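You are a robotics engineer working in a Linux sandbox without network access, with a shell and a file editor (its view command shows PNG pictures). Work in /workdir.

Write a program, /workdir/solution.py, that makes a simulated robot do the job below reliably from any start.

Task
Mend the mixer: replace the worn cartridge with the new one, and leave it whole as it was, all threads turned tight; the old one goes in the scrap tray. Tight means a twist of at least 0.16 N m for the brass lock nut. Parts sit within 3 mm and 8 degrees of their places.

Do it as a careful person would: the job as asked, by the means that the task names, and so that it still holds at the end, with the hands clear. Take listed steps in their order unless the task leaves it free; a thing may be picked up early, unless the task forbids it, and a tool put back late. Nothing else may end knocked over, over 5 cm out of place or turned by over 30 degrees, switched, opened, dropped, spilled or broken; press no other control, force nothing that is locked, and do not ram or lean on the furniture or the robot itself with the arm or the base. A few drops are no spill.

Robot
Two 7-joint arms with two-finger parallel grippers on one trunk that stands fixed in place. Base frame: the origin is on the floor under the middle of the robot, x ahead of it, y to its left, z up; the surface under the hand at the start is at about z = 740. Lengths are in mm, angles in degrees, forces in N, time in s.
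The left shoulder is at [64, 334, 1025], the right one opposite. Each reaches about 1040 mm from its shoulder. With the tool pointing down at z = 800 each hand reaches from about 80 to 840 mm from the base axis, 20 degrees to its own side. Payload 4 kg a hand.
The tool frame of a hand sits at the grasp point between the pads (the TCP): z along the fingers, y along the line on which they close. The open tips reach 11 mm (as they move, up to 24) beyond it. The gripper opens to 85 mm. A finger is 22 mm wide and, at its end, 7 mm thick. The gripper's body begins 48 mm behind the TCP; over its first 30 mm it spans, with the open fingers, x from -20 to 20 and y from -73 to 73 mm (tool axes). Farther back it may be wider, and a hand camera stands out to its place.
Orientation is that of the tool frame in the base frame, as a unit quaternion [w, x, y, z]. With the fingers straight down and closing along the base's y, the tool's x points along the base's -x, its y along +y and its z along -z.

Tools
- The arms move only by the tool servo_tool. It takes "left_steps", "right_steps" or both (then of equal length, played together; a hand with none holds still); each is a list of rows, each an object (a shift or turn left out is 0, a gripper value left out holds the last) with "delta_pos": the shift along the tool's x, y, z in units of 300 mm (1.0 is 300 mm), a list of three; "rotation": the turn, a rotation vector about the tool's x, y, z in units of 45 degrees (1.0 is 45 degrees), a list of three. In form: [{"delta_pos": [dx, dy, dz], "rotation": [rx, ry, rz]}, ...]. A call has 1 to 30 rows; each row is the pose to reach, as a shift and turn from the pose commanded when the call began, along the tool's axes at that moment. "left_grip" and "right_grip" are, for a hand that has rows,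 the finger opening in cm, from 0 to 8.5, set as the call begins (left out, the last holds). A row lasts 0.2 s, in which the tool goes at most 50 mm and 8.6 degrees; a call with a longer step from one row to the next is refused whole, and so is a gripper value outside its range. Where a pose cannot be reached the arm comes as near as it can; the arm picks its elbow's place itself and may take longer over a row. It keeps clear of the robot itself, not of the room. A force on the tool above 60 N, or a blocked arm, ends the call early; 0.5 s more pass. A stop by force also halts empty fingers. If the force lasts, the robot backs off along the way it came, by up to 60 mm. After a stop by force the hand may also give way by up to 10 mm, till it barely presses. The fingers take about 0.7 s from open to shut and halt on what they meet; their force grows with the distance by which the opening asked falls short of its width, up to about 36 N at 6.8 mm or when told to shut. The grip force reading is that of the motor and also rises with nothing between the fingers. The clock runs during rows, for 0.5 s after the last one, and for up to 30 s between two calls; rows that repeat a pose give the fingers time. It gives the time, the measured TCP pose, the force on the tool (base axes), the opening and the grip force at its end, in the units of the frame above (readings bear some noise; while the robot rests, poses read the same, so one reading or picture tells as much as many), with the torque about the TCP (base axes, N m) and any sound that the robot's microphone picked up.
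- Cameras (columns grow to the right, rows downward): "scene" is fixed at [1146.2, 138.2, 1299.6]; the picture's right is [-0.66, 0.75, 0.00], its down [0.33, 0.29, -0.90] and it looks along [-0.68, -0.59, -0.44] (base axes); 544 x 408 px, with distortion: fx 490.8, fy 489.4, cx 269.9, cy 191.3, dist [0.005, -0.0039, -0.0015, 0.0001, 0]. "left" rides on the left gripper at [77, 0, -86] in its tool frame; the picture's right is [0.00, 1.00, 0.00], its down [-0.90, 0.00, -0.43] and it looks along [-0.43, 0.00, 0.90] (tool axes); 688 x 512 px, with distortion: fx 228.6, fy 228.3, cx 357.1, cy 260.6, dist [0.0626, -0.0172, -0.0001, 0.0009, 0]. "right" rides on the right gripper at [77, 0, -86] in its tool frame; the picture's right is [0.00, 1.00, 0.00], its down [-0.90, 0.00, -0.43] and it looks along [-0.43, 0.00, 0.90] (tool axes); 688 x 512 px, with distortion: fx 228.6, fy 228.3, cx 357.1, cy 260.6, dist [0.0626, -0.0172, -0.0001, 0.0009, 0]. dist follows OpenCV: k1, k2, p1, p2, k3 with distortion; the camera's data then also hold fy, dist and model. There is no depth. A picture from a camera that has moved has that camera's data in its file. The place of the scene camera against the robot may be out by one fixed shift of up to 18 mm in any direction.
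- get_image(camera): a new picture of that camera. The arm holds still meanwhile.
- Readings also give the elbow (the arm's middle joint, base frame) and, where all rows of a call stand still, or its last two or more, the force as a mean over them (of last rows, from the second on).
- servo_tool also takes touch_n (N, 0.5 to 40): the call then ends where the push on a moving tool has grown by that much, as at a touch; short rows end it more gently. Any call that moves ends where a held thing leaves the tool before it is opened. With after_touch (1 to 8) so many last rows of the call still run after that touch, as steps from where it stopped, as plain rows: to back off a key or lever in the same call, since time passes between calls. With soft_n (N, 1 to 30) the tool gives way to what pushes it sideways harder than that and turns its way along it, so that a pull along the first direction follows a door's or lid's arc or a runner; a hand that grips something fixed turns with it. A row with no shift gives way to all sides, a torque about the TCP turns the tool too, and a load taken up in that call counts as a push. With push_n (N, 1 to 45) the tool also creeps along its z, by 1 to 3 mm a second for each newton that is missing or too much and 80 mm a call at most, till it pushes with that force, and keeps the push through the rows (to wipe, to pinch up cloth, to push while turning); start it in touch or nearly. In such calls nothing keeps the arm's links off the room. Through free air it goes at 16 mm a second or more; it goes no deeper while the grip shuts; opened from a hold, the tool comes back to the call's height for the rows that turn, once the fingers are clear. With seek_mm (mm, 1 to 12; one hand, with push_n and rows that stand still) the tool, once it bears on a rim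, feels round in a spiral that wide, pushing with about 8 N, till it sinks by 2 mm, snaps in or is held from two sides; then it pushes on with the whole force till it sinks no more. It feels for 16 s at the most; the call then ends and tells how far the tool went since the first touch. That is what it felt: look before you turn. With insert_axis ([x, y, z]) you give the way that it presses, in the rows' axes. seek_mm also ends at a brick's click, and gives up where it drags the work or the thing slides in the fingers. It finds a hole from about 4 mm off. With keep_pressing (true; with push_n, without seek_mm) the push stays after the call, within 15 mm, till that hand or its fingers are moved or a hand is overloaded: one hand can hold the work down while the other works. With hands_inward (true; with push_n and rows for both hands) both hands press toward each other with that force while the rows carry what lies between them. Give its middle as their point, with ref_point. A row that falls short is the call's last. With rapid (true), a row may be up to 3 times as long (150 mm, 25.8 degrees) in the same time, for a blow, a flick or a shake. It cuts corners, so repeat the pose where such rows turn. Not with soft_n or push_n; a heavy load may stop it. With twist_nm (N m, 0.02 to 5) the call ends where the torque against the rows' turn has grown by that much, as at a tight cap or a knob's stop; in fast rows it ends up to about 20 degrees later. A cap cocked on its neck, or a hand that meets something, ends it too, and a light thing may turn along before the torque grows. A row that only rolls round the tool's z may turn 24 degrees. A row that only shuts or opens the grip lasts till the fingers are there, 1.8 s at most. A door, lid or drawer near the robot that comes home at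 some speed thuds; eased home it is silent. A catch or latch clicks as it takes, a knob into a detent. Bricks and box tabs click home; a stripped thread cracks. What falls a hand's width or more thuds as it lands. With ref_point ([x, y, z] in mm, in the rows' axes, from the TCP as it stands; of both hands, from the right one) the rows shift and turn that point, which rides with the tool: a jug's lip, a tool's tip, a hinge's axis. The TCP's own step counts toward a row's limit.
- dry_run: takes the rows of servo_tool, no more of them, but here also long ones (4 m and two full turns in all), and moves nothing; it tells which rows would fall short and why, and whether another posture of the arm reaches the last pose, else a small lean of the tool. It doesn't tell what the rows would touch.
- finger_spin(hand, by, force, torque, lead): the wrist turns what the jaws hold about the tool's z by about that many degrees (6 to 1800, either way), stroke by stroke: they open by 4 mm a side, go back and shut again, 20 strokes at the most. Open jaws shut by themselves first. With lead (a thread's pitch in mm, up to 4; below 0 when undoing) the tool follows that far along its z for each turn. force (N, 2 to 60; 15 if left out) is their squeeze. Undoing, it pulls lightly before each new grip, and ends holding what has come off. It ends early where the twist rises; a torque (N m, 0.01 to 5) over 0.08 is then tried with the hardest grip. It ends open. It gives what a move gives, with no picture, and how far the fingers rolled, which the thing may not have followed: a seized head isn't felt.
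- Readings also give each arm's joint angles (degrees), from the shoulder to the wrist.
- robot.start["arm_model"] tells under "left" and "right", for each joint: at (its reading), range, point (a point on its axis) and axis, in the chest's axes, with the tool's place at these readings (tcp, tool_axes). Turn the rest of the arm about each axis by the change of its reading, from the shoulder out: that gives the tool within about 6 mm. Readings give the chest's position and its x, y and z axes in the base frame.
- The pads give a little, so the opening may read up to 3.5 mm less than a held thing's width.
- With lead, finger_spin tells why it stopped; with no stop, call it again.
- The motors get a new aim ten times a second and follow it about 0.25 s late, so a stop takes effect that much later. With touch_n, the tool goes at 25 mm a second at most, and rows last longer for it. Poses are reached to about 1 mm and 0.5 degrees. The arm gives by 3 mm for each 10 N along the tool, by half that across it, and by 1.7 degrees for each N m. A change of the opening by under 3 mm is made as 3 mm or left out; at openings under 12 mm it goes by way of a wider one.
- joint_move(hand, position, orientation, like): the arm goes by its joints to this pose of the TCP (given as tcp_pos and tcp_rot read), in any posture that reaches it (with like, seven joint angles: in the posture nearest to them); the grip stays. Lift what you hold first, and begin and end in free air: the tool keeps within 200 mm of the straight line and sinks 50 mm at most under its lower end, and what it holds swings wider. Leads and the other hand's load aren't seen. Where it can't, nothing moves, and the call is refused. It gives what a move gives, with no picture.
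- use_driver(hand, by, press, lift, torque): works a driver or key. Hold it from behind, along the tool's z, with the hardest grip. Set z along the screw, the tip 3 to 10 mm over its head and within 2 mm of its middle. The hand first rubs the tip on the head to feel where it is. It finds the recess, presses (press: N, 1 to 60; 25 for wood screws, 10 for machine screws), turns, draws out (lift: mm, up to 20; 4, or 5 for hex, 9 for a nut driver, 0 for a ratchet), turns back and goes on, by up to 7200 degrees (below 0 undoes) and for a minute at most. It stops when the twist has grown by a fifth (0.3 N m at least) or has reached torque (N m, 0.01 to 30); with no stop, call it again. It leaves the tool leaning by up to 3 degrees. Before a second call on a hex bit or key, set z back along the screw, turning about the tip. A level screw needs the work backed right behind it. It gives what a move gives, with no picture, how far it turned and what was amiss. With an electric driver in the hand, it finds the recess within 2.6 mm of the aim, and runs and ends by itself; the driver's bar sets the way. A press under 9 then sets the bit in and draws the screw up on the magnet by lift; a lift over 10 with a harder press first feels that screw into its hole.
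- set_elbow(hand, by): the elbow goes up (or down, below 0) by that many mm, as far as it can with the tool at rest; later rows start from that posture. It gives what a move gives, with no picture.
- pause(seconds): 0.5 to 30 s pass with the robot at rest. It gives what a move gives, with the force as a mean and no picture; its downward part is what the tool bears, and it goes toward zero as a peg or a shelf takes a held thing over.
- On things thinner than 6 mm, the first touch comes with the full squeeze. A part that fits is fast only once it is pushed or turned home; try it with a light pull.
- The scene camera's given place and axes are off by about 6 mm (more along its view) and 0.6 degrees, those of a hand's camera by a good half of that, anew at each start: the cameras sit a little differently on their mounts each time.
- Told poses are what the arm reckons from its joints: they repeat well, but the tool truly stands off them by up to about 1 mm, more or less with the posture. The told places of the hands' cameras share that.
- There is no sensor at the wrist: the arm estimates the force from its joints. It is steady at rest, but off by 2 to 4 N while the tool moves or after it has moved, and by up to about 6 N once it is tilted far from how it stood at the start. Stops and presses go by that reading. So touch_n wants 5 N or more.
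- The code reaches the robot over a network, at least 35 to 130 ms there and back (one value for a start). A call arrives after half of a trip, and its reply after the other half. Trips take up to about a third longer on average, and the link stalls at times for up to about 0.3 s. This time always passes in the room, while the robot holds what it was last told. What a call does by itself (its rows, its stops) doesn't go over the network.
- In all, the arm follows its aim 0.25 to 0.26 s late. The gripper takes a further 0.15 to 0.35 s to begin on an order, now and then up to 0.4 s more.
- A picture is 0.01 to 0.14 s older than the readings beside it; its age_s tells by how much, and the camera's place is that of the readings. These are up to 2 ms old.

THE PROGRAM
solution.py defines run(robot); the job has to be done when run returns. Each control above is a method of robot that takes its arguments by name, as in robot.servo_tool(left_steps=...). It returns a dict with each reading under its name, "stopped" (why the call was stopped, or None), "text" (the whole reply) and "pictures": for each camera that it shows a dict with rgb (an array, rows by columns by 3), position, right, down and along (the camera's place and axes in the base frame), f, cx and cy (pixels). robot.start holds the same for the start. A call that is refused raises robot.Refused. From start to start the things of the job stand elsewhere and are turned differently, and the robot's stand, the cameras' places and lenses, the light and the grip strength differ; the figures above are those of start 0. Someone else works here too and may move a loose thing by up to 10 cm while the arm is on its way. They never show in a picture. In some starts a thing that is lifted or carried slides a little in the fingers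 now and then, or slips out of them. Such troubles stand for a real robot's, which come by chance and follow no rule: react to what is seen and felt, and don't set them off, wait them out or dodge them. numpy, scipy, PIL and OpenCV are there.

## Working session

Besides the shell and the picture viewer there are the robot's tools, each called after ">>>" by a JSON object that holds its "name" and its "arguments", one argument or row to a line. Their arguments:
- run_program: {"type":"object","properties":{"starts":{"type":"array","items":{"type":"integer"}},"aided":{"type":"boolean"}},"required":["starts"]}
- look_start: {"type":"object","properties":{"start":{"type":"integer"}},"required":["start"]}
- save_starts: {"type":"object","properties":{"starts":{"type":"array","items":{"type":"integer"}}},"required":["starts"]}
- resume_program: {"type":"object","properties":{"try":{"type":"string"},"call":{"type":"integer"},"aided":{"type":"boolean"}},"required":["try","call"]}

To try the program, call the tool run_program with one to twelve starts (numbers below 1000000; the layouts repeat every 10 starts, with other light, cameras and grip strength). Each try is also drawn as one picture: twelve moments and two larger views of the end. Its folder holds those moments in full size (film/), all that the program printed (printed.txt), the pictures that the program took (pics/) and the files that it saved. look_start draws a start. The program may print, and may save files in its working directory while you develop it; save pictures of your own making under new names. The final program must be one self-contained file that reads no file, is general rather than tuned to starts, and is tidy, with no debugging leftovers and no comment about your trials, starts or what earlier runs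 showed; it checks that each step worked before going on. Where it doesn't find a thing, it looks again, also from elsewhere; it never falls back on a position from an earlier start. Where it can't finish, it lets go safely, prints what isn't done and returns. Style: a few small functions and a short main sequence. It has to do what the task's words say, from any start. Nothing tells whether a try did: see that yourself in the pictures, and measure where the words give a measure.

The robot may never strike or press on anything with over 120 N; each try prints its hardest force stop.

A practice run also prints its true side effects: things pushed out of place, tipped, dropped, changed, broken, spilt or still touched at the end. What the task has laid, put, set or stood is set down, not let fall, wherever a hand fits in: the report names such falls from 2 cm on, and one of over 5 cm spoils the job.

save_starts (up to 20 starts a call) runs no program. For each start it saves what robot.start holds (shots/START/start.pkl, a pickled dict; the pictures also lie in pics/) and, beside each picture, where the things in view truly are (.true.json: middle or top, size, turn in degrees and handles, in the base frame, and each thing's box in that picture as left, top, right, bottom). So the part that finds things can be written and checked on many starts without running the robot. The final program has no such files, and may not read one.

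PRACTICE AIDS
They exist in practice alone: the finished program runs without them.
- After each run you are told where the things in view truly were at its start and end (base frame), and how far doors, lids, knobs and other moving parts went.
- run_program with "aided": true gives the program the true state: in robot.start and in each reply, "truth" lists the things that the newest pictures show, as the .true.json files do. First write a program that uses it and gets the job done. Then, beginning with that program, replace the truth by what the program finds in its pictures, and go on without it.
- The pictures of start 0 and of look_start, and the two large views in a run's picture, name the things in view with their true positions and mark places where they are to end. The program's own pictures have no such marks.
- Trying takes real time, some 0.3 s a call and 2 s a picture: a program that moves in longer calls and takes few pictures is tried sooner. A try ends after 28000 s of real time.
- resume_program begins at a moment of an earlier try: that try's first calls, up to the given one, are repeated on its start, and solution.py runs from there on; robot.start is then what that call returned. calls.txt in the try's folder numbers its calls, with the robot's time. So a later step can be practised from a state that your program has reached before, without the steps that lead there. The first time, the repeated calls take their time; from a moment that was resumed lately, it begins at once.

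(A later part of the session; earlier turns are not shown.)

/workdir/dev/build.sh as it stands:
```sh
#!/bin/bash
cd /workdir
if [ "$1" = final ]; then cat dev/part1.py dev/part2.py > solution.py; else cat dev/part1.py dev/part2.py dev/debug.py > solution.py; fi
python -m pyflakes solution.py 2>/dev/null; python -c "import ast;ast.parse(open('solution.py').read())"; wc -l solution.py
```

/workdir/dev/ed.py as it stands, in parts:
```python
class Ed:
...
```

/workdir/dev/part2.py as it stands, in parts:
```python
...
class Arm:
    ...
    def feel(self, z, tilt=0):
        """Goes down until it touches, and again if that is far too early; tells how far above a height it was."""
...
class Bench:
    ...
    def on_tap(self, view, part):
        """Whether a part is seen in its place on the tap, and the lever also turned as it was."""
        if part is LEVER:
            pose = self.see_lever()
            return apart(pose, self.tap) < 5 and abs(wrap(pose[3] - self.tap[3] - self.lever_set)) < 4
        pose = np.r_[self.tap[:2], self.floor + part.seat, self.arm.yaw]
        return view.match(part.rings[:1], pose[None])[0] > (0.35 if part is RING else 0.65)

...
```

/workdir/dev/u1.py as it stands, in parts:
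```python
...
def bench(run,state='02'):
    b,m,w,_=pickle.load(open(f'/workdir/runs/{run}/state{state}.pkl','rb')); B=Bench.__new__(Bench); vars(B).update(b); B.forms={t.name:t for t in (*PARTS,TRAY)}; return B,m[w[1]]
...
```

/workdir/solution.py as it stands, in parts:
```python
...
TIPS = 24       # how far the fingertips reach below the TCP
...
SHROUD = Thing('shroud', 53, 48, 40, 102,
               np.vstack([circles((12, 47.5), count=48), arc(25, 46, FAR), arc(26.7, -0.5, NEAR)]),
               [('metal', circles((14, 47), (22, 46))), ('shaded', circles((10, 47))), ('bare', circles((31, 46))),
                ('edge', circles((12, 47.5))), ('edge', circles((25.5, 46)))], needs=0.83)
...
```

```bash
cd /workdir; sed -n 298,494p dev/part2.py
```

```text
        arm.move(z=self.floor + TRAVEL - 20)
        views, dots, inward = [], [], arm.azimuth(self.tap) + 180 + (0, 20, -20)[self.retries % 3]
        for twist, side, shift in ((70, 0, 0), (250, 0, 0), (250, 70, 50), (160, -70, 50), (70, 70, 50)):
            arm.move(self.tap[:2] + shift * unit(inward + side), self.floor + TRAVEL - 20, inward + 180 + twist, grip=85)
            dot = self.see_lever(DOT)[:3] + [0, 0, LEVER.height]
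            views.append(arm.view)
            dots.append(arm.view.pixels(dot))

        def misses(guess):
            dot = np.r_[guess[6:], self.floor + LEVER.seat + LEVER.height]
            off = [view.remount(guess[:6]).pixels(dot) - seen for view, seen in zip(views, dots)]
            return np.r_[np.ravel(off) / 0.5, guess[:6] / [3, 3, 6, 0.35, 0.35, 0.35]]
        best = least_squares(misses, np.r_[arm.mount, self.tap[:2]])
        if np.abs(best.fun).max() > 5:
            raise Mishap('the views of the tap do not agree')
        arm.mount, self.tap[:2] = best.x[:6], best.x[6:]

    def see_lever(self, edges=LEVER.edges):
        """The pose of the lever on the tap; the hand steps aside if a glare hides the lever's dot."""
        arm = self.arm
        for aside in (0, 25, 25):
            arm.move(arm.aim[:2] - aside * unit(arm.azimuth(arm.aim)))
            pose, score = arm.look().search(LEVER, self.tap[:3] + [0, 0, LEVER.seat], 45)
            if score > 0.72:
                return arm.view.fit(edges, pose, [1.5, 1.5, 0, 3])
        raise Mishap('the lever is not seen on the tap')

    def view_tap(self, grip=None):
        """Looks at the tap from over its axis, and follows its foot plate if that has moved."""
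        for _ in range(5):
            self.travel(self.tap, self.floor + TRAVEL, self.stance(), grip)
            view = self.arm.look()
            offset = np.r_[self.offset @ [unit(self.tap[3]), unit(self.tap[3] + 90)], 0, 0]
            found = view.search(PLATE, self.tap, 150)[0]
            found[3] = aligned(found[3], self.tap[3])
            plates = np.array([view.fit(PLATE.edges, self.tap - offset, [1.5, 1.5, 0, 1.5]),
                               view.fit(PLATE.edges, found, [4, 4, 0, 2])])
            plate = plates[np.argmax(view.contrast(PLATE.edges, plates, 1) * [1.1, 1])]
            before, self.tap = self.tap, plate + offset
            if apart(before, self.tap) < 3 and abs(before[3] - plate[3]) < 4:
                return view
        raise Stuck('the tap is not seen clearly')

    def true_up(self, pose):
        """Takes the middle of a part on the tap as the tap's axis from now on."""
        self.offset = self.offset + np.array([unit(self.tap[3]), unit(self.tap[3] + 90)]) @ (pose[:2] - self.tap[:2])
        self.tap[:2] = pose[:2]

    def seat(self, part):
        """The height of a part's foot on the tap."""
        return self.floor + part.seat + (PITCH * (THREAD - self.thread) / 360 if part is NUT else 0)

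    def on_tap(self, view, part):
        """Whether a part is seen in its place on the tap, and the lever also turned as it was."""
        if part is LEVER:
            pose = self.see_lever()
            return apart(pose, self.tap) < 5 and abs(wrap(pose[3] - self.tap[3] - self.lever_set)) < 4
        pose = np.r_[self.tap[:2], self.floor + part.seat, self.arm.yaw]
        return view.match(part.rings[:1], pose[None])[0] > (0.35 if part is RING else 0.65)

    def spot(self, view, thing, centre, radius, shunned=()):
        """Searches a view for a thing on the board, notes where and how it seems to lie, and returns its score."""
        others = [] if thing is TRAY else self.bodies(thing, TRAY)
        taken = np.vstack([self.tap[:2], *[other[:, :2] for other in others], *[place[:2] for place in shunned]])
        tap = placed(SIGHT_BLOCKS, self.tap[None])[0]

        def allowed(poses):
            poses[:, 2] = self.floor if thing is TRAY else self.ground(poses)
            away = np.linalg.norm(poses[:, None, :2] - taken, axis=2).min(axis=1) > 25
            poses = poses[away & (inside(poses, self.board) > (5 if form.fallen else -25))]
            return poses[view.sees_past(tap, 25, poses[:, :3] + [0, 0, form.height])]
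        self.places.pop(thing.name, None)
        best = found = 0
        for form in [thing, *[form for form in OTHER_FORMS if form.name == thing.name]]:
            pose, score = view.search(form, [*centre[:2], self.floor], radius, allowed)
            score -= 0.06 * form.fallen
            if score > 0.6:
                pose = view.fit(form.edges, pose, [2, 2, 0, 3 * bool(form.marks)])
                merit = score + 1.5 * view.contrast(form.edges, pose[None], 1)[0]
                if merit > best:
                    self.places[thing.name], self.forms[thing.name], best, found = pose, form, merit, score
        return found

    def bodies(self, *but):
        """The cylinders that cover each loose thing but the given ones."""
        return [discs(self.forms[name], pose) for name, pose in self.places.items() if all(name != one.name for one in but)]

    def obstacles(self, but):
        """Cylinders that cover the tap, the other loose things, and whatever may stand behind the board."""
        (centre, size, _), across = self.board, unit(self.tap[3] + 90)
        behind = centre + across * np.sign(across @ centre) * (min(size) / 2 + 50 + 5000)
        return np.vstack([discs(PLATE, self.tap), *self.bodies(but), [*behind, 5000, self.floor + TRAVEL]])

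    def clearance(self, part, pose, yaw, tilt=0):
        """The room round a hand that grips a part at a pose; a fingertip on the foot plate does little harm."""
        hand, things = open_hand(part, tilt), self.obstacles(but=part)
        grip, low = [*pose[:2] + tilt / 4 * unit(yaw), pose[2] + part.hold, yaw], things[:, 3] < self.floor + 15
        return room(hand, grip, things[~low]) + np.clip(room(hand, grip, things[low]) - 5, -8, 0) * (pose[2] < self.floor + 5)

    def grip_yaws(self, part, pose):
        """The yaws at which the hand can grip a part at a pose."""
        play = np.arange(-30, 31, 15) * (part.name == LEVER.name)
        yaws = pose[3] + np.r_[play, play + 180] if part.marks else self.tap[3] + np.arange(0, 360, 15)
        return [yaw for yaw in yaws if self.arm.allows(yaw, pose)]

    def clear_yaw(self, part, pose):
        """The yaw that leaves the hand most room when it grips a part at a pose."""
        def worth(yaw):
            askew = abs(aligned(yaw - self.tap[3], 0))
            return self.clearance(part, pose, yaw) - askew / 15 - abs(self.arm.turn_to(yaw, pose)) / 100
        return max(self.grip_yaws(part, pose), key=worth)

    def free_spot(self, part, yaw, shared=False, shunned=()):
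        """A pose on the board near the tap with room for a part and the hand; if shared, for either hand."""
        steps = np.arange(-450, 451, 10)
        spots = self.tap[:2] + np.array(np.meshgrid(steps, steps)).reshape(2, -1).T
        ours = discs(part, np.array([0, 0, 0, yaw])) + np.c_[spots, 0 * spots][:, None]
        things = np.vstack([self.obstacles(but=part), *[discs(part, pose) for pose in shunned]])
        lack = (np.where(things[:, 3] > self.floor + 60, 75, 30) - gaps(ours, things)).max(axis=(1, 2)).clip(0)
        ours_reaches, other_reaches = (np.array([arm.reaches(spot, self.floor + TRAVEL) for spot in spots])
                                       for arm in (self.arm, self.other(self.arm)))
        on_board = (inside(ours, self.board) - ours[..., 2]).min(axis=1) > 12
        fits = on_board & (lack < 20) & ours_reaches & (other_reaches | (not shared))
        if not fits.any():
            raise Stuck(f'there is no room for the {part.name}')
        cost = np.linalg.norm(spots - self.tap[:2], axis=1) + 15 * lack + 60 * other_reaches
        return np.r_[spots[fits][cost[fits].argmin()], self.floor, yaw]

    def tipping_spot(self):
        """A pose on the board, sideways to the arm, at which the hand has room to lean forward and back."""
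        arm, things = self.arm, self.obstacles(but=self.arm.held)
        poses = (np.r_[arm.shoulder[:2] + far * unit(azimuth), self.floor, azimuth + arm.side * twist]
                 for twist in (90, 110, 130, 270, 250, 230) for far in range(340, 670, 15) for azimuth in range(-90, 91, 2))

        def worth(pose):
            swept = np.vstack([discs(arm.held, pose + [0, 0, 0, turn]) for turn in (0, 180)])
            return min(room(LEANING_HAND, pose, things), inside(pose, self.board) - 35,
                       gaps(swept, things).min(), inside(swept, self.board).min())
        best = max((pose for pose in poses if inside(pose, self.board) > 35 and arm.can_lean(pose, 0, *LEANS)),
                   key=worth, default=None)
        if best is None or worth(best) < -10:
            raise Stuck(f'there is no room to stand the {arm.held.name} up')
        return best

    def hover(self, thing, pose, arm, turn):
        """Takes a hand over a thing's supposed place: the given hand if it reaches, else the other."""
        held = self.arm.held
        z = pose[2] + thing.height + (held.hold + 28 if held else 45)
        if not any(one.reaches(pose, z) for one in self.arms):
            return not held and self.lean_over(self.forms[thing.name], pose)
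        arm = arm if arm.reaches(pose, z) else self.other(arm)
        self.use(arm)
        part = held or (WORN if thing is TRAY else self.forms[thing.name])
        yaw = arm.azimuth(pose) + np.clip(arm.twist(self.clear_yaw(part, pose) + turn + 90 * part.fallen, pose), *TWIST)
        if room(open_hand(part), [*pose[:2], z, yaw], self.obstacles(but=part)) < 0:
            z = self.floor + TRAVEL
        self.travel(pose, z, yaw, None if held else part.width + 22)
        return True

    def lean_over(self, part, pose):
        """Leans the nearer hand outward over a place that no upright hand reaches; tells whether it could."""
        arm, z = self.nearer(pose), self.floor + TRAVEL
        lack = apart(pose, arm.shoulder) - arm.span(z)
        if not 0 < lack < 160:
            return False
        self.switch(arm)
        outward = arm.azimuth(pose) + 180
        yaw = outward + np.clip(aligned(self.clear_yaw(part, pose) - outward, 0), -30, 30)
        self.travel(pose, z, yaw, part.width + 22)
        arm.move(pose, tilt=np.degrees(np.arcsin((lack + 15) / WRIST / unit(yaw - outward)[0])))
        return True

    def lean_away(self, part, pose):
        """Leans the hand over a part that an upright hand has no room to grip; tells whether that helps."""
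        upright = self.clearance(part, pose, self.clear_yaw(part, pose))
        leaning, yaw, tilt = max(((self.clearance(part, pose, yaw, tilt), yaw, tilt) for yaw in self.grip_yaws(part, pose)
                                  for tilt in LEANS if self.arm.can_lean([*pose[:3], yaw], tilt)), default=(upright, 0, 0))
        if upright > 0 or leaning < max(upright + 5, -8):
            return False
        self.travel(pose, self.floor + TRAVEL, yaw, part.width + 22)
        self.arm.move(tilt=tilt)
        return True

    def inspect(self, thing, arm, shunned):
        """Whether a thing is where it is supposed to be, or near there, seen from right above and from several sides."""
        turns, guess = [70 * self.retries + turn for turn in (0, 120, 240)], self.places[thing.name]
        for _ in range(5):
            if not turns or not self.hover(thing, guess, arm, turns[0]):
                break
            score = self.spot(self.arm.look(), thing, guess, 150, shunned)
            if score and apart(self.places[thing.name], guess) > 12:
                guess = self.places[thing.name]
            elif score > self.forms[thing.name].needs:
                return True
            else:
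                turns.pop(0)
        shunned.append(guess)
```

```bash
cd /workdir; cat dev/part1.py
```

```text
"""Replaces the cartridge of a mixer tap.

Lengths are in mm, angles in degrees. The pose of a thing is [x, y, z of its foot, yaw].
The yaw of a hand is the direction away from its camera; its fingers close across that direction.
"""
from collections import namedtuple
from contextlib import suppress

import cv2
import numpy as np
from scipy.optimize import least_squares
from scipy.spatial.transform import Rotation

BOARD = 751     # the board's top as expected; a touch on the tap corrects it
TRAVEL = 227    # the TCP's height over the board at which whatever it holds clears the tap
TIPS = 24       # how far the fingertips reach below the TCP
WRIST = 309     # the wrist's height over the TCP
REACH = 726     # from the shoulder to the wrist
TWIST = 32, 328  # the yaws that a wrist allows, counted from the direction in which its arm reaches
STROKE = TWIST[1] - TWIST[0]
PITCH = 2       # of the lock nut's thread
THREAD = 1440   # how far the lock nut turns between loose and home
LEANS = 52, -33  # the tilts between which a hand gives a fallen part a quarter turn
RETRIES = 5     # of a step after a mishap
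TIGHT = 0.3     # the twist that the lock nut is given, in N m


class Stuck(Exception):
    """A step did not work, and there is no way left to make it good."""


class Mishap(Stuck):
    """A step did not work, but it can be tried again."""


def wrap(angle):
    return (angle + 180) % 360 - 180


def aligned(angle, like):
    """An angle or its opposite, whichever is nearer to another."""
    return like + wrap(2 * (angle - like)) / 2


def unit(angle):
    return np.array([np.cos(np.radians(angle)), np.sin(np.radians(angle))])


def heading(vector):
    return np.degrees(np.arctan2(vector[1], vector[0]))


def apart(a, b):
    return np.linalg.norm(np.subtract(a[:2], b[:2]))


def ramp(value, low, high):
    return np.clip((value - low) / (high - low), 0, 1)


# ---------------------------------------------------------------- Seeing

def arc(radius, height, angles):
    """Points on a level circle, each followed by its normal."""
    x, y = unit(np.asarray(angles))
    return np.c_[radius * x, radius * y, height + 0 * x, x, y, 0 * x]


def circles(*sizes, count=16):
    return np.vstack([arc(radius, height, np.arange(count) * 360 / count) for radius, height in sizes])


def flanks(radius, low, high, count):
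    """The two upright outlines of a cylinder."""
    return np.vstack([arc(radius, height, [-100, 100]) for height in np.linspace(low, high, count)])


def line(start, end, height, count):
    x, y = unit(heading(np.subtract(end, start)) + 90)
    return np.c_[np.linspace(start, end, count), np.tile([height, x, y, 0], (count, 1))]


def box(x, y, height):
    return np.vstack([line((15 - x, side * y), (x - 15, side * y), height, 20) for side in (1, -1)] +
                     [line((side * x, 15 - y), (side * x, y - 15), height, 20) for side in (1, -1)])


# hold: the TCP's height over the foot of a gripped part; seat: that foot's height over the board once fitted.
# edges: outlines for an exact fit; rings, marks: shades that tell where the thing is and how it is turned.
# A thing without marks is round, and counts as turned so that its x points away from the camera.
# body: cylinders (distance along x, radius, height) that cover it; needs: the least score that proves it is there.
Thing = namedtuple('Thing', 'name width height hold seat edges rings marks body fallen rolls needs',
                   defaults=[(), (), False, False, 0.72])


def lying(part, grip, ground, *sections):
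    """A round part on its side, its top toward x, its pose under the grip; sections: (radius, from, to, shade)."""
    axis, (across, up), edges, marks = part.width / 2, unit(np.linspace(15, 165, 16)), [], []
    for radius, low, high, shade in sections:
        low, high = low - grip, high - grip
        strips = [line((low + 3, radius * y), (high - 3, radius * y), axis + radius * z, 10)
                  for y, z in unit(np.array([8, 172, 60, 90, 120])).T]
        ends = [np.c_[x + 0 * up, radius * across, axis + radius * up, 1 + 0 * up, 0 * up, 0 * up] for x in (low, high)]
        edges += strips + ends
        marks.append((shade, np.vstack(strips[2:])))
    _, low, high, shade = sections[0]
    beside = [line((low - grip, y), (high - grip, y), axis, 10) for y in (-axis - 6, axis + 6)]
    beyond = [line((x, -axis), (x, axis), axis, 10) for x in (-grip - 10, part.height - grip + 10)]
    rings = [(shade, circles((axis / 2, 1.9 * axis))), (ground, circles((axis + 18, axis)))]
    body = [(x - grip, axis, part.width) for x in np.linspace(axis / 2, part.height - axis / 2, 4)]
    return part._replace(height=part.width, hold=28, edges=np.vstack(edges), rings=rings, body=body, fallen=True,
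                         rolls=True, marks=marks + [(ground, np.vstack(beside + beyond))])


def upturned(part, ground, shade):
    """A cup-shaped part with its mouth up."""
    radius, top = part.width / 2, part.height
    edges = np.vstack([circles((radius - 2.5, top), count=48), arc(radius, top, FAR), arc(11.5, 3, FAR)])
    rings = [(shade, circles((radius - 3, top))), (ground, circles((radius + 5, top)))]
    return part._replace(hold=28, edges=edges, rings=rings, fallen=True)


FAR = np.linspace(-80, 80, 24)
NEAR = FAR + 180
DOT = np.vstack([circles((7.6, 25), count=48), line((-6, 0), (6, 0), 25, 12)])
CARTRIDGE = np.vstack([arc(3.7, 91, FAR[::2]), arc(4.3, 73, NEAR[::2]), arc(11, 71, FAR), arc(16.6, 0, NEAR),
                       flanks(4.5, 76, 88, 6), flanks(11.2, 58, 69, 6), flanks(17.4, 5, 40, 12)])
STEM = circles((2, 78), (2, 84), (2, 90), count=4)
COLLAR = np.vstack([arc(17.5, 48, NEAR[4:-4:2]), arc(11, 63, NEAR[4:-4:2])])
BODY = np.vstack([arc(17.5, height, NEAR[2:-2:3]) for height in (15, 30)])

LEVER = Thing('lever', 42, 25, 26, 151,
              np.vstack([DOT, circles((18.3, 24.5), count=48)] + [line((25, y), (90, y), 25, 25) for y in (-7, 7)]),
              [('red or blue', circles((3, 25), (6, 25))), ('metal', circles((9.5, 25), (16, 25)))],
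              [('red', line((-4, -4), (4, -4), 25, 4)), ('blue', line((-4, 4), (4, 4), 25, 4)),
               ('metal', line((25, 0), (85, 0), 25, 12))],
              [(0, 21, 25), (40, 10, 25), (65, 10, 25), (90, 10, 25)])
SHROUD = Thing('shroud', 53, 48, 40, 102,
               np.vstack([circles((12, 47.5), count=48), arc(25, 46, FAR), arc(26.7, -0.5, NEAR)]),
               [('metal', circles((14, 47), (22, 46))), ('shaded', circles((10, 47))), ('bare', circles((31, 46))),
                ('edge', circles((12, 47.5))), ('edge', circles((25.5, 46)))], needs=0.83)
NUT = Thing('lock nut', 48, 42, 38, 103,
            np.vstack([circles((11.5, 42), count=48), arc(22.3, 42, FAR), arc(23.6, 0, NEAR)]),
            [('brass', circles((13.5, 42), (20.5, 42))), ('shaded', circles((9, 42)))])
RING = Thing('thrust ring', 35, 9, 25, 132,
             np.vstack([arc(11, 8, NEAR), arc(17.5, 10, FAR), arc(12, 0, FAR), arc(17.5, 0, NEAR)]),
             [('white', circles((12.5, 9), (16, 9))), ('blue', circles((4, 9))), ('not white', circles((23, 9)))])
NEW = Thing('new cartridge', 35, 91, 67, 76, CARTRIDGE,
            [('vivid', COLLAR), ('vivid', BODY), ('not blue', STEM)])
WORN = Thing('worn cartridge', 35, 91, 67, 76, CARTRIDGE,
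             [('brown', COLLAR), ('brown', BODY), ('brass', STEM), ('red or blue', flanks(24, 5, 30, 4))])
TRAY = Thing('scrap tray', 156, 25, 0, 0, box(55, 55, 25),
             [('red', circles((20, 10), (40, 20), (55, 25))), ('not red', circles((68, 25), (82, 25)))],
             [('red', box(51, 51, 25)), ('not red', box(60, 60, 25))])
PLATE = Thing('tap', 230, 10, 0, 0, box(95, 65, 10),
              [('plain', circles((55, 10))), ('blue', circles((120, 10), count=24))],
              [('plain', box(89, 59, 10)), ('blue', box(102, 72, 10))],
              [(0, 30, 176), (-40, 75, 10), (40, 75, 10), *[(x, 14, 116) for x in range(40, 170, 20)]])
HANDLE = np.vstack([line((-35, y), (-90, y), 4, 16) for y in (-7, 7)])
UPTURNED_LEVER = LEVER._replace(
    edges=np.vstack([circles((21, 25), count=48), circles((4, 25)), HANDLE]), fallen=True, needs=0.8,
    rings=[('plain', circles((2, 25), (5, 25))), ('dull', circles((9, 25))), ('dull', circles((16, 25))),
           ('even', circles((13, 25))), ('edge', circles((21, 25))), ('edge', circles((3, 25)))],
    marks=[('metal', line((-35, 0), (-90, 0), 4, 12)), ('edge', HANDLE)],
    body=[(-x, radius, height) for x, radius, height in LEVER.body])
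RING_ON_PLATE = RING._replace(rings=[('white', circles((13, 9))), ('white', circles((15.5, 9))),
                                     ('not white', circles((4, 9), (7, 9))), ('not white', circles((23, 9)))])
# Chrome is as grey as the foot plate, so a fallen shroud has to show its outline too.
LYING_SHROUD = lying(SHROUD, 24, 'bare', (26.5, 0, 48, 'metal'))._replace(needs=0.78)
LYING_SHROUD.rings.append(('edge', circles((25, 42))))
LYING_SHROUD.marks.extend(('edge', end) for end in np.split(LYING_SHROUD.edges[-32:], 2))
UPTURNED_SHROUD = upturned(SHROUD, 'bare', 'metal')
UPTURNED_SHROUD.rings.extend([('edge', circles((25.5, 48))), ('shaded', circles((14, 48), (19, 48)))])
PARTS = LEVER, SHROUD, NUT, RING, NEW, WORN
OTHER_FORMS = [
    lying(NEW, 30, 'not vivid', (17.4, 9, 56, 'vivid'), (11.2, 56, 71, 'vivid'), (4.5, 71, 91, 'not blue'),
          (17.4, 0, 9, 'not blue')),
    lying(WORN, 30, 'not brown', (17.4, 0, 56, 'brown'), (11.2, 56, 71, 'brown'), (4.5, 71, 91, 'brass')),
    lying(NUT, 21, 'not brass', (23.5, 0, 42, 'brass')), upturned(NUT, 'not brass', 'brass'),
    LYING_SHROUD, UPTURNED_SHROUD, UPTURNED_LEVER, RING_ON_PLATE]
SIGHT_BLOCKS = np.array([(0, 0, z) for z in range(60, 170, 15)] + [(x, 0, 100) for x in range(40, 170, 20)])


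def placed(points, poses):
    """The points of a thing at each of several poses."""
    x, y, z = points.T[:3]
    cos, sin = unit(poses[:, 3:])
    return np.dstack([x * cos - y * sin, x * sin + y * cos, z + 0 * cos]) + poses[:, None, :3]


def shades(logs):
    """How well each pixel fits each named shade, from 0 to 1."""
    red, green, blue = np.moveaxis(logs, 2, 0)
    is_blue, is_red = ramp(blue - red, 0.1, 0.25), ramp(red - green, 0.2, 0.4) * ramp(blue - green, -0.5, -0.3)
    plain = (1 - is_blue) * ramp(blue - red, -0.45, -0.3)
    board = is_blue >= min(0.9, is_blue.max())
    level, vivid = (value - np.median(value[board]) for value in (green, blue - green))
    brass = ramp(green - blue, 0.3, 0.6) * ramp(red - green, 0.05, 0.15)
    metal, dazzle = plain * ramp(level, -0.5, -0.2), ramp(green, 5.35, 5.5)
    glare = (1 - is_blue) * np.maximum(ramp(level, 0.4, 0.6), dazzle) * ramp(green - red, -0.12, -0.05)
    slope = np.linalg.norm([cv2.Sobel(logs, -1, dx, 1 - dx, scale=1 / 8) for dx in (0, 1)], axis=(0, 3))
    named = {'blue': is_blue, 'red': is_red, 'red or blue': np.maximum(is_red, is_blue), 'vivid': ramp(vivid, 0.06, 0.16),
             'brass': np.maximum(brass, glare), 'brown': ramp(red - blue, 0.1, 0.3) * ramp(green - blue, 0, 0.1) * (1 - brass),
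             'plain': plain, 'white': plain * ramp(level, 0.1, 0.35), 'metal': metal, 'dull': metal * (1 - dazzle),
             'shaded': 1 - ramp(level, -0.4, 0), 'even': 1 - ramp(slope, 0.05, 0.12),
             'edge': ramp(cv2.dilate(slope, None), 0.04, 0.12)}
    named['bare'] = np.maximum(named['red or blue'], named['even'])
    return named | {'not ' + name: 1 - shade for name, shade in named.items()}


def discs(thing, pose):
    """Upright cylinders [x, y, radius, top] that cover a thing."""
    own = np.array(thing.body or [(0, thing.width / 2, thing.height)], float)
    return np.c_[pose[:2] + own[:, :1] * unit(pose[3]), own[:, 1], pose[2] + own[:, 2]]


def gaps(ours, theirs):
    """The gap between each of our cylinders and each of theirs."""
    return np.linalg.norm(ours[..., None, :2] - theirs[:, :2], axis=-1) - ours[..., None, 2] - theirs[:, 2]


def inside(points, rectangle):
    """How far points lie inside the edge of a rectangle (middle, size, yaw)."""
    middle, size, yaw = rectangle
    offsets = (points[..., :2] - middle[:2]) @ np.c_[unit(yaw), unit(yaw + 90)]
    return np.min(np.divide(size, 2) - np.abs(offsets), axis=-1)


class View:
    """A picture with its camera, in which things can be searched for and measured."""

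    def __init__(self, picture, mount=np.zeros(6)):
        self.picture = picture
        self.lens = np.array([[picture['f'], 0, picture['cx']],
                              [0, picture.get('fy', picture['f']), picture['cy']], [0, 0, 1]])
        rgb = cv2.undistort(picture['rgb'].astype(np.float32), self.lens, np.array(picture.get('dist', [0.] * 5)))
        self.logs = np.log(cv2.GaussianBlur(rgb, (0, 0), 0.7) + 15)
        self.shades = {name: np.pad(shade, 1) for name, shade in shades(self.logs).items()}
        self.remount(mount)

    def remount(self, mount):
        """Corrects the camera's told place by a shift and a turn along its own axes."""
        axes = np.array([self.picture[axis] for axis in ('right', 'down', 'along')])
        self.place = self.picture['position'] + mount[:3] @ axes
        self.axes = Rotation.from_rotvec(mount[3:], degrees=True).as_matrix() @ axes
        return self

    def pixels(self, points):
        seen = (points - self.place) @ (self.lens @ self.axes).T
        return seen[..., :2] / np.maximum(seen[..., 2:], 1)

    def sees_past(self, blocks, radius, points):
        """Whether the line of sight to each point keeps a radius away from all the blocking points."""
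        rays, blocks = points - self.place, blocks - self.place
        along = rays @ blocks.T / np.linalg.norm(rays, axis=1, keepdims=True)
        return (np.square(blocks).sum(axis=1) - along ** 2).min(axis=1) > radius ** 2

    def match(self, patches, poses):
        """How well the shades of a thing fit the picture at each pose, from 0 to 1."""
        score = np.ones(len(poses))
        for name, points in patches:
            shade = self.shades[name]
            at = np.clip(self.pixels(placed(points, poses)) + 1.5, 0, np.array(shade.shape[::-1]) - 1).astype(int)
            score *= shade[at[..., 1], at[..., 0]].mean(axis=1) ** (1 / len(patches))
        return score

    def search(self, thing, centre, radius, allowed=lambda poses: poses):
        """The best pose of a thing round a place and at that place's height, and its score."""
        steps = np.arange(-radius, radius + 1, max(thing.width / 30, 2))
        poses = np.array(np.meshgrid(centre[0] + steps, centre[1] + steps, centre[2], 0)).reshape(4, -1).T
        poses = allowed(poses)
        if not len(poses):
            return None, 0
        if not thing.marks:
            poses[:, 3] = heading((poses[:, :3] - self.place).T)
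        poses = poses[np.argsort(self.match(thing.rings, poses))[-200:]]
        if thing.marks:
            poses = (poses[:, None] + np.outer(np.arange(0, 360, 3), [0, 0, 0, 1])).reshape(-1, 4)
        score = self.match([*thing.rings, *thing.marks], poses)
        return poses[score.argmax()], score.max()

    def blue_patch(self, centre):
        """The rectangle (middle, size, yaw) round the broad blue area about a place."""
        steps = np.arange(-640, 641, 5)
        poses = np.array(np.meshgrid(centre[0] + steps, centre[1] + steps, centre[2], 0)).reshape(4, -1).T
        blue = self.match([('blue', np.zeros((1, 3)))], poses).reshape(len(steps), -1) > 0.5
        broad = cv2.morphologyEx(blue.astype(np.uint8), cv2.MORPH_OPEN, cv2.getStructuringElement(cv2.MORPH_ELLIPSE, (11, 11)))
        if not broad.any():
            raise Stuck('the board was not found')
        return cv2.minAreaRect(poses[broad.ravel() > 0, :2].astype(np.float32))

    def contrast(self, edges, poses, gap):
        sides = [self.pixels(placed(edges[:, :3] + side * edges[:, 3:], poses)) for side in (gap, -gap)]
        steps = np.subtract(*[cv2.remap(self.logs, at.astype(np.float32), None, cv2.INTER_LINEAR) for at in sides])
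        if edges is DOT:  # only its hue tells the dot from what the chrome round it mirrors
            steps -= steps.mean(axis=2, keepdims=True)
        return np.sqrt(np.linalg.norm(steps, axis=2)).mean(axis=1)

    def fit(self, edges, pose, spread):
        """Moves a pose, by about the spread, until the edges lie on those of the picture."""
        random, cover = np.random.default_rng(0), np.diag(np.square(spread))
        for gap in np.geomspace(2, 0.6, 9):
            poses = random.multivariate_normal(pose, cover, 600)
            best = poses[np.argsort(self.contrast(edges, poses, gap))[-40:]]
            pose, cover = best.mean(axis=0), 2 * np.cov(best.T)
        return pose
```

```bash
cd /workdir/dev; python - <<'E'
from ed import Ed
e=Ed('part2.py')
e("""        if abs(arm.feel(pose[2] + part.hold)) > 18:
            return False
        self.places[part.name], self.forms[part.name] = pose, part""","""        early = arm.feel(pose[2] + part.hold)
        if not np.isfinite(early):  # the part sits high in the fingers
            early = arm.feel(pose[2] + max(part.hold - 20, TIPS))
        if abs(early) > 18:
            return False
        self.places[part.name], self.forms[part.name] = pose, part""")
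e("    if part is SHROUD and bench.on_tap(view, part):","    if part is SHROUD and not bench.retries and bench.on_tap(view, part):")
E
cat ed.py; cat res.sh; grep -n "sits high" part2.py; ./res.sh 068_start132 03 4; tail -30 ../solution.py
```

```text
class Ed:
    def __init__(s,p): s.p='/workdir/dev/'+p; s.s=open(s.p).read()
    def __call__(s,a,b):
        assert s.s.count(a)==1,(s.s.count(a),a); s.s=s.s.replace(a,b); open(s.p,'w').write(s.s)
    def between(s,a,b,new):
        assert s.s.count(a)==1,(s.s.count(a),a); i=s.s.index(a); j=s.s.index(b,i+1); s.s=s.s[:i]+new+s.s[j:]; open(s.p,'w').write(s.s)
#!/bin/bash
# res.sh RUN STATE [LAST_STEP]
cd /workdir; dev/build.sh
cat >> solution.py <<F
RESUME = '$1/state$2.pkl'
_attempt2 = attempt
def attempt(bench, step, part):
    if STEP[0] >= ${3:-$((10#$2))}: return
    return _attempt2(bench, step, part)
F
623:        if not np.isfinite(early):  # the part sits high in the fingers
1236 solution.py
_log(View, 'blue_patch', lambda v, r, *a: r)
_log(Bench, 'calibrate', lambda b, r: f'mount {np.round(b.arm.mount * 10)}/10 tap {b.tap} floor {b.floor:.1f}')
_log(Bench, 'true_up', lambda b, r, p: f'tap {b.tap} offset {b.offset}')
_log(Bench, 'on_tap', lambda b, r, v, part: f'{part.name} {r} {v.match(part.rings[:1], (b.tap + [0, 0, part.seat, 0])[None])[0]:.2f}')
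_log(Bench, 'free_spot', lambda b, r, part, *a: f'{part.name} {r}')
_log(Arm, 'feel', lambda a, r, *z: f'{r:.1f}')
_attempt, _run, STEP = attempt, run, [0]
RESUME = RESUME_FIX = None
def attempt(bench, step, part):
    STEP[0] += 1
    if RESUME:
        k = int(RESUME[-6:-4])
        if STEP[0] < k: return
        if STEP[0] == k:
            b, arms, which, truth = pickle.load(open('/workdir/runs/' + RESUME, 'rb'))
            vars(bench).update(b); bench.arm, bench.main = [bench.arms[i] for i in which]; TRUTH.update(truth)
            for a, m in zip(bench.arms, arms): a.mount = m
            bench.forms = {t.name: t for t in (*PARTS, TRAY)}; vars(bench).pop('variations', 0)
            if RESUME_FIX: RESUME_FIX(bench)
    pickle.dump(({k: v for k, v in vars(bench).items() if k not in ('robot', 'arms', 'arm', 'main', "forms")}, [a.mount for a in bench.arms],
                 [bench.arms.index(a) for a in (bench.arm, bench.main)], TRUTH), open('state%02d.pkl' % STEP[0], 'wb'))
    print(f'=== [{NOW[0]:.0f}] step {STEP[0]} after call {CALLS[0]}:', step.__name__, part.name); return _attempt(bench, step, part)
def run(robot):
    if 'arm_model' not in robot.start: robot.start['arm_model'] = pickle.load(open('/workdir/shots/0/start.pkl', 'rb'))['arm_model']
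    _note(robot.start); _run(Proxy(robot)); print(' ' * 2600)
RESUME = '068_start132/state03.pkl'
_attempt2 = attempt
def attempt(bench, step, part):
    if STEP[0] >= 4: return
    return _attempt2(bench, step, part)
```

>>> {"name": "resume_program", "arguments": {
  "try": "064_start132",
  "call": 48,
  "aided": true
}}

```text
start 132: the program ran to its end; ended at 297 s after 85 calls; force stops 0; side effects: none; picture: runs/072_start132/film.png
truly, at the start (base frame, mm): new cartridge middle [397.0, -87.0, 796.0], turned -63.0 degrees; tap lever middle [521.0, 218.0, 913.0], turned -90.0 degrees; chrome shroud middle [521.0, 180.0, 877.0], turned -90.0 degrees; scrap tray top [496.0, -120.0, 755.0], turned 90.0 degrees; mixer tap body middle [521.0, 217.0, 809.0], turned -90.0 degrees; scrap tray middle [496.0, -120.0, 763.0], turned -90.0 degrees; blue work board middle [476.0, 210.0, 745.0], turned -90.0 degrees
truly, at the end (base frame, mm): new cartridge middle [397.0, -88.0, 796.0], turned -63.0 degrees; tap lever middle [401.0, 297.0, 763.0], turned -90.0 degrees; brass lock nut middle [521.0, 179.0, 881.0], turned -73.0 degrees; chrome shroud middle [404.0, 114.0, 778.0], turned 180.0 degrees; worn cartridge middle [521.0, 178.0, 872.0], turned -90.0 degrees; scrap tray top [496.0, -121.0, 755.0], turned 90.0 degrees
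```

```bash
cd /workdir; dev/build.sh final; cp solution.py dev/solution_final_d.py; grep -n "truth\|pickle\|open(" solution.py
```

```text
1142 solution.py
```

>>> {"name": "run_program", "arguments": {
  "starts": [140,141,142,143,144,145,146,147,148,149]
}}

```text
start 140: the program ran to its end; ended at 554 s after 236 calls; force stops 0; side effects: none; picture: runs/073_start140/film.png
truly, at the start (base frame, mm): new cartridge middle [477.0, -357.0, 796.0], turned -7.0 degrees; tap lever middle [699.0, -320.0, 913.0], turned -135.0 degrees; chrome shroud middle [672.0, -347.0, 877.0], turned -135.0 degrees; scrap tray top [465.0, -513.0, 755.0], turned 30.0 degrees; scrap tray middle [465.0, -513.0, 763.0], turned -150.0 degrees
truly, at the end (base frame, mm): new cartridge middle [673.0, -348.0, 872.0], turned -7.0 degrees; tap lever middle [700.0, -320.0, 913.0], turned -135.0 degrees; chrome shroud middle [673.0, -347.0, 877.0], turned -142.0 degrees; worn cartridge middle [465.0, -515.0, 800.0], turned -135.0 degrees; scrap tray top [465.0, -513.0, 755.0], turned 30.0 degrees; scrap tray middle [465.0, -513.0, 763.0], turned -150.0 degrees
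The mixer is mended.

start 141: the program ran to its end; ended at 537 s after 238 calls; force stops 0; side effects: none; picture: runs/073_start141/film.png
truly, at the start (base frame, mm): new cartridge middle [399.0, 22.0, 796.0], turned -100.0 degrees; tap lever middle [521.0, 218.0, 913.0], turned -90.0 degrees; chrome shroud middle [521.0, 180.0, 877.0], turned -90.0 degrees; scrap tray top [514.0, -68.0, 755.0], turned -134.0 degrees; mixer tap body middle [521.0, 217.0, 809.0], turned -90.0 degrees; blue work board middle [476.0, 210.0, 745.0], turned -90.0 degrees; scrap tray middle [514.0, -68.0, 763.0], turned 46.0 degrees
truly, at the end (base frame, mm): tap lever middle [521.0, 219.0, 913.0], turned -89.0 degrees; chrome shroud middle [521.0, 180.0, 877.0], turned -90.0 degrees; worn cartridge middle [518.0, -67.0, 800.0], turned -91.0 degrees; scrap tray top [514.0, -68.0, 755.0], turned -134.0 degrees
The mixer is mended.

start 142: the program ran to its end; ended at 533 s after 233 calls; force stops 0; side effects: none; picture: runs/073_start142/film.png
truly, at the start (base frame, mm): new cartridge middle [397.0, -87.0, 796.0], turned -63.0 degrees; tap lever middle [521.0, 218.0, 913.0], turned -90.0 degrees; chrome shroud middle [521.0, 180.0, 877.0], turned -90.0 degrees; scrap tray top [496.0, -120.0, 755.0], turned 90.0 degrees; scrap tray middle [496.0, -120.0, 763.0], turned -90.0 degrees; mixer tap body middle [521.0, 217.0, 809.0], turned -90.0 degrees; blue work board middle [476.0, 210.0, 745.0], turned -90.0 degrees
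truly, at the end (base frame, mm): tap lever middle [521.0, 219.0, 913.0], turned -90.0 degrees; chrome shroud middle [521.0, 180.0, 877.0], turned -90.0 degrees; worn cartridge middle [498.0, -122.0, 800.0], turned -75.0 degrees; scrap tray top [496.0, -120.0, 755.0], turned 90.0 degrees; mixer tap body middle [521.0, 217.0, 809.0], turned -90.0 degrees
The mixer is mended.

start 143: the program ran to its end; ended at 545 s after 233 calls; force stops 0; side effects: none; picture: runs/073_start143/film.png
truly, at the start (base frame, mm): new cartridge middle [576.0, -145.0, 796.0], turned 130.0 degrees; tap lever middle [571.0, 68.0, 913.0], turned -90.0 degrees; chrome shroud middle [571.0, 30.0, 877.0], turned -90.0 degrees; scrap tray top [546.0, -270.0, 755.0], turned 90.0 degrees; mixer tap body middle [571.0, 67.0, 809.0], turned -90.0 degrees; blue work board middle [526.0, 60.0, 745.0], turned -90.0 degrees; scrap tray middle [546.0, -270.0, 763.0], turned -90.0 degrees
truly, at the end (base frame, mm): new cartridge middle [571.0, 30.0, 872.0], turned 131.0 degrees; tap lever middle [571.0, 69.0, 913.0], turned -90.0 degrees; chrome shroud middle [571.0, 31.0, 877.0], turned -90.0 degrees; worn cartridge middle [547.0, -272.0, 800.0], turned -90.0 degrees; scrap tray top [546.0, -269.0, 755.0], turned 90.0 degrees; scrap tray middle [546.0, -269.0, 763.0], turned -90.0 degrees
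The mixer is mended.

start 144: the program ran to its end; ended at 534 s after 238 calls; force stops 0; side effects: none; picture: runs/073_start144/film.png
truly, at the start (base frame, mm): new cartridge middle [357.0, -45.0, 796.0], turned -102.0 degrees; tap lever middle [521.0, 218.0, 913.0], turned -90.0 degrees; chrome shroud middle [521.0, 180.0, 877.0], turned -90.0 degrees; scrap tray top [496.0, -120.0, 755.0], turned 90.0 degrees; mixer tap body middle [521.0, 217.0, 809.0], turned -90.0 degrees; scrap tray middle [496.0, -120.0, 763.0], turned -90.0 degrees; blue work board middle [476.0, 210.0, 745.0], turned -90.0 degrees
truly, at the end (base frame, mm): tap lever middle [521.0, 219.0, 913.0], turned -90.0 degrees; chrome shroud middle [521.0, 180.0, 877.0], turned -90.0 degrees; worn cartridge middle [497.0, -119.0, 800.0], turned -90.0 degrees; mixer tap body middle [521.0, 217.0, 809.0], turned -90.0 degrees
The mixer is mended.

start 145: the program ran to its end; ended at 584 s after 259 calls; force stops 0; side effects: none; picture: runs/073_start145/film.png
truly, at the start (base frame, mm): new cartridge middle [667.0, -71.0, 796.0], turned -177.0 degrees; tap lever middle [621.0, 118.0, 913.0], turned -90.0 degrees; chrome shroud middle [621.0, 80.0, 877.0], turned -90.0 degrees; scrap tray top [460.0, -76.0, 755.0], turned 96.0 degrees; mixer tap body middle [621.0, 117.0, 809.0], turned -90.0 degrees; blue work board middle [576.0, 110.0, 745.0], turned -90.0 degrees; scrap tray middle [460.0, -76.0, 763.0], turned -84.0 degrees
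truly, at the end (base frame, mm): tap lever middle [621.0, 118.0, 913.0], turned -90.0 degrees; chrome shroud middle [621.0, 80.0, 877.0], turned -89.0 degrees; worn cartridge middle [459.0, -74.0, 800.0], turned -91.0 degrees; scrap tray top [460.0, -76.0, 755.0], turned 96.0 degrees
The mixer is mended.

start 146: the program ran to its end; ended at 565 s after 243 calls; force stops 0; side effects: none; picture: runs/073_start146/film.png
truly, at the start (base frame, mm): new cartridge middle [375.0, -446.0, 796.0], turned 24.0 degrees; tap lever middle [593.0, -426.0, 913.0], turned -135.0 degrees; chrome shroud middle [566.0, -453.0, 877.0], turned -135.0 degrees; scrap tray top [336.0, -648.0, 755.0], turned 45.0 degrees; scrap tray middle [336.0, -648.0, 763.0], turned -135.0 degrees; mixer tap body middle [593.0, -427.0, 809.0], turned -135.0 degrees
truly, at the end (base frame, mm): new cartridge middle [566.0, -454.0, 872.0], turned 23.0 degrees; tap lever middle [594.0, -427.0, 913.0], turned -135.0 degrees; chrome shroud middle [566.0, -454.0, 877.0], turned -135.0 degrees; worn cartridge middle [339.0, -647.0, 800.0], turned -135.0 degrees; scrap tray top [337.0, -648.0, 755.0], turned 45.0 degrees; scrap tray middle [337.0, -648.0, 763.0], turned -135.0 degrees; mixer tap body middle [593.0, -427.0, 809.0], turned -135.0 degrees; blue work board middle [556.0, -400.0, 745.0], turned -135.0 degrees
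The mixer is mended.

start 147: the program ran to its end; ended at 633 s after 276 calls; force stops 0; side effects: none; picture: runs/073_start147/film.png
truly, at the start (base frame, mm): new cartridge middle [585.0, -61.0, 796.0], turned -37.0 degrees; tap lever middle [621.0, 118.0, 913.0], turned -90.0 degrees; chrome shroud middle [621.0, 80.0, 877.0], turned -90.0 degrees; scrap tray top [572.0, -189.0, 755.0], turned -180.0 degrees; scrap tray middle [572.0, -189.0, 763.0], turned 0.0 degrees; mixer tap body middle [621.0, 117.0, 809.0], turned -90.0 degrees; blue work board middle [576.0, 110.0, 745.0], turned -90.0 degrees
truly, at the end (base frame, mm): tap lever middle [622.0, 119.0, 913.0], turned -91.0 degrees; chrome shroud middle [622.0, 80.0, 877.0], turned -90.0 degrees; worn cartridge middle [574.0, -185.0, 800.0], turned -90.0 degrees
Trying again: the fingers met something on their way to the lever.
The mixer is mended.

start 148: the program ran to its end; ended at 578 s after 244 calls; force stops 0; side effects: none; picture: runs/073_start148/film.png
truly, at the start (base frame, mm): new cartridge middle [682.0, 38.0, 796.0], turned -96.0 degrees; tap lever middle [721.0, 218.0, 913.0], turned -90.0 degrees; chrome shroud middle [721.0, 180.0, 877.0], turned -90.0 degrees; scrap tray top [605.0, -96.0, 755.0], turned 129.0 degrees; blue work board middle [676.0, 210.0, 745.0], turned -90.0 degrees; mixer tap body middle [721.0, 217.0, 809.0], turned -90.0 degrees
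truly, at the end (base frame, mm): tap lever middle [721.0, 219.0, 913.0], turned -91.0 degrees; chrome shroud middle [721.0, 180.0, 877.0], turned -90.0 degrees; worn cartridge middle [605.0, -94.0, 800.0], turned -90.0 degrees; scrap tray top [605.0, -96.0, 755.0], turned 129.0 degrees
The mixer is mended.

start 149: the program ran to its end; ended at 689 s after 279 calls; force stops 0; side effects: none; picture: runs/073_start149/film.png
truly, at the start (base frame, mm): new cartridge middle [549.0, -288.0, 796.0], turned -134.0 degrees; tap lever middle [699.0, -320.0, 913.0], turned -135.0 degrees; chrome shroud middle [672.0, -347.0, 877.0], turned -135.0 degrees; scrap tray top [501.0, -448.0, 755.0], turned 41.0 degrees; scrap tray middle [501.0, -448.0, 763.0], turned -139.0 degrees; mixer tap body middle [699.0, -321.0, 809.0], turned -135.0 degrees
truly, at the end (base frame, mm): new cartridge middle [673.0, -347.0, 872.0], turned -131.0 degrees; tap lever middle [701.0, -320.0, 913.0], turned -136.0 degrees; chrome shroud middle [673.0, -347.0, 877.0], turned -135.0 degrees; worn cartridge middle [504.0, -447.0, 800.0], turned -135.0 degrees; scrap tray top [501.0, -448.0, 755.0], turned 41.0 degrees; scrap tray middle [501.0, -448.0, 763.0], turned -139.0 degrees
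The mixer is mended.
```

```bash
cd /workdir; ls runs/073_start147; ls runs/073_start147/pics | wc -l; for s in 140 141 142 143 144 145 146 147 148 149; do echo "== $s"; cat runs/073_start$s/printed.txt; grep -c . runs/073_start$s/calls.txt; grep -i "finger_spin" runs/073_start$s/calls.txt | cut -c1-260; done; tail -75 runs/073_start147/calls.txt | cut -c1-200
```

```text
calls.txt
film
film.png
pics
printed.txt
solution.py
92
== 140
The mixer is mended.
236
190 456.5 s finger_spin
191 469.7 s finger_spin
== 141
The mixer is mended.
238
191 443.5 s finger_spin
192 455.5 s finger_spin
== 142
The mixer is mended.
233
188 441.2 s finger_spin
189 453.7 s finger_spin
== 143
The mixer is mended.
233
189 448.9 s finger_spin
190 462.5 s finger_spin
== 144
The mixer is mended.
238
193 441.1 s finger_spin
194 453.4 s finger_spin
== 145
The mixer is mended.
259
214 489.9 s finger_spin
215 502.7 s finger_spin
== 146
The mixer is mended.
243
196 467.1 s finger_spin
197 480.4 s finger_spin
== 147
Trying again: the fingers met something on their way to the lever.
The mixer is mended.
276
207 483.8 s finger_spin
208 496.4 s finger_spin
== 148
The mixer is mended.
244
197 477.4 s finger_spin
198 489.7 s finger_spin
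== 149
The mixer is mended.
279
232 588.8 s finger_spin
233 601.3 s finger_spin
202 431.3 s servo_tool
203 432.9 s servo_tool
204 437.9 s servo_tool
205 439.6 s servo_tool
206 446.1 s servo_tool
207 483.8 s finger_spin
208 496.4 s finger_spin
209 497.9 s servo_tool
210 499.3 s servo_tool
211 499.4 s get_image
212 502.8 s servo_tool
213 504.4 s servo_tool
214 504.4 s get_image
215 507.8 s servo_tool
216 510.8 s servo_tool
217 512.7 s servo_tool
218 514.0 s servo_tool
219 515.8 s servo_tool
220 517.0 s servo_tool
221 518.3 s servo_tool
222 519.7 s servo_tool
223 519.8 s get_image
224 522.6 s servo_tool
225 528.0 s servo_tool
226 529.2 s servo_tool
227 530.8 s servo_tool
228 532.5 s servo_tool
229 533.5 s servo_tool
230 535.0 s servo_tool
231 537.5 s servo_tool
232 538.4 s servo_tool
233 539.6 s servo_tool
234 541.5 s servo_tool
235 541.6 s get_image
236 545.0 s servo_tool
237 546.8 s servo_tool
238 546.9 s get_image
239 551.9 s servo_tool
240 552.6 s servo_tool
241 554.6 s servo_tool
242 556.2 s servo_tool
243 558.8 s servo_tool
244 560.5 s servo_tool
245 560.6 s get_image
246 564.7 s servo_tool
247 567.9 s servo_tool
248 569.6 s servo_tool
249 569.7 s get_image
250 573.8 s servo_tool
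251 575.7 s servo_tool
252 575.8 s get_image
253 583.5 s servo_tool
254 587.5 s servo_tool
255 589.2 s servo_tool
256 589.3 s get_image
257 593.7 s servo_tool
258 596.4 s servo_tool
259 603.0 s servo_tool
260 604.4 s servo_tool
261 606.9 s servo_tool
262 608.8 s servo_tool
263 610.2 s servo_tool
264 611.9 s servo_tool
265 613.7 s servo_tool
266 615.0 s servo_tool
267 616.2 s servo_tool
268 616.3 s get_image
269 619.6 s servo_tool
270 623.1 s servo_tool
271 624.5 s servo_tool
272 625.6 s servo_tool
273 626.8 s servo_tool
274 626.9 s get_image
275 628.8 s get_image
276 633.5 s servo_tool
```

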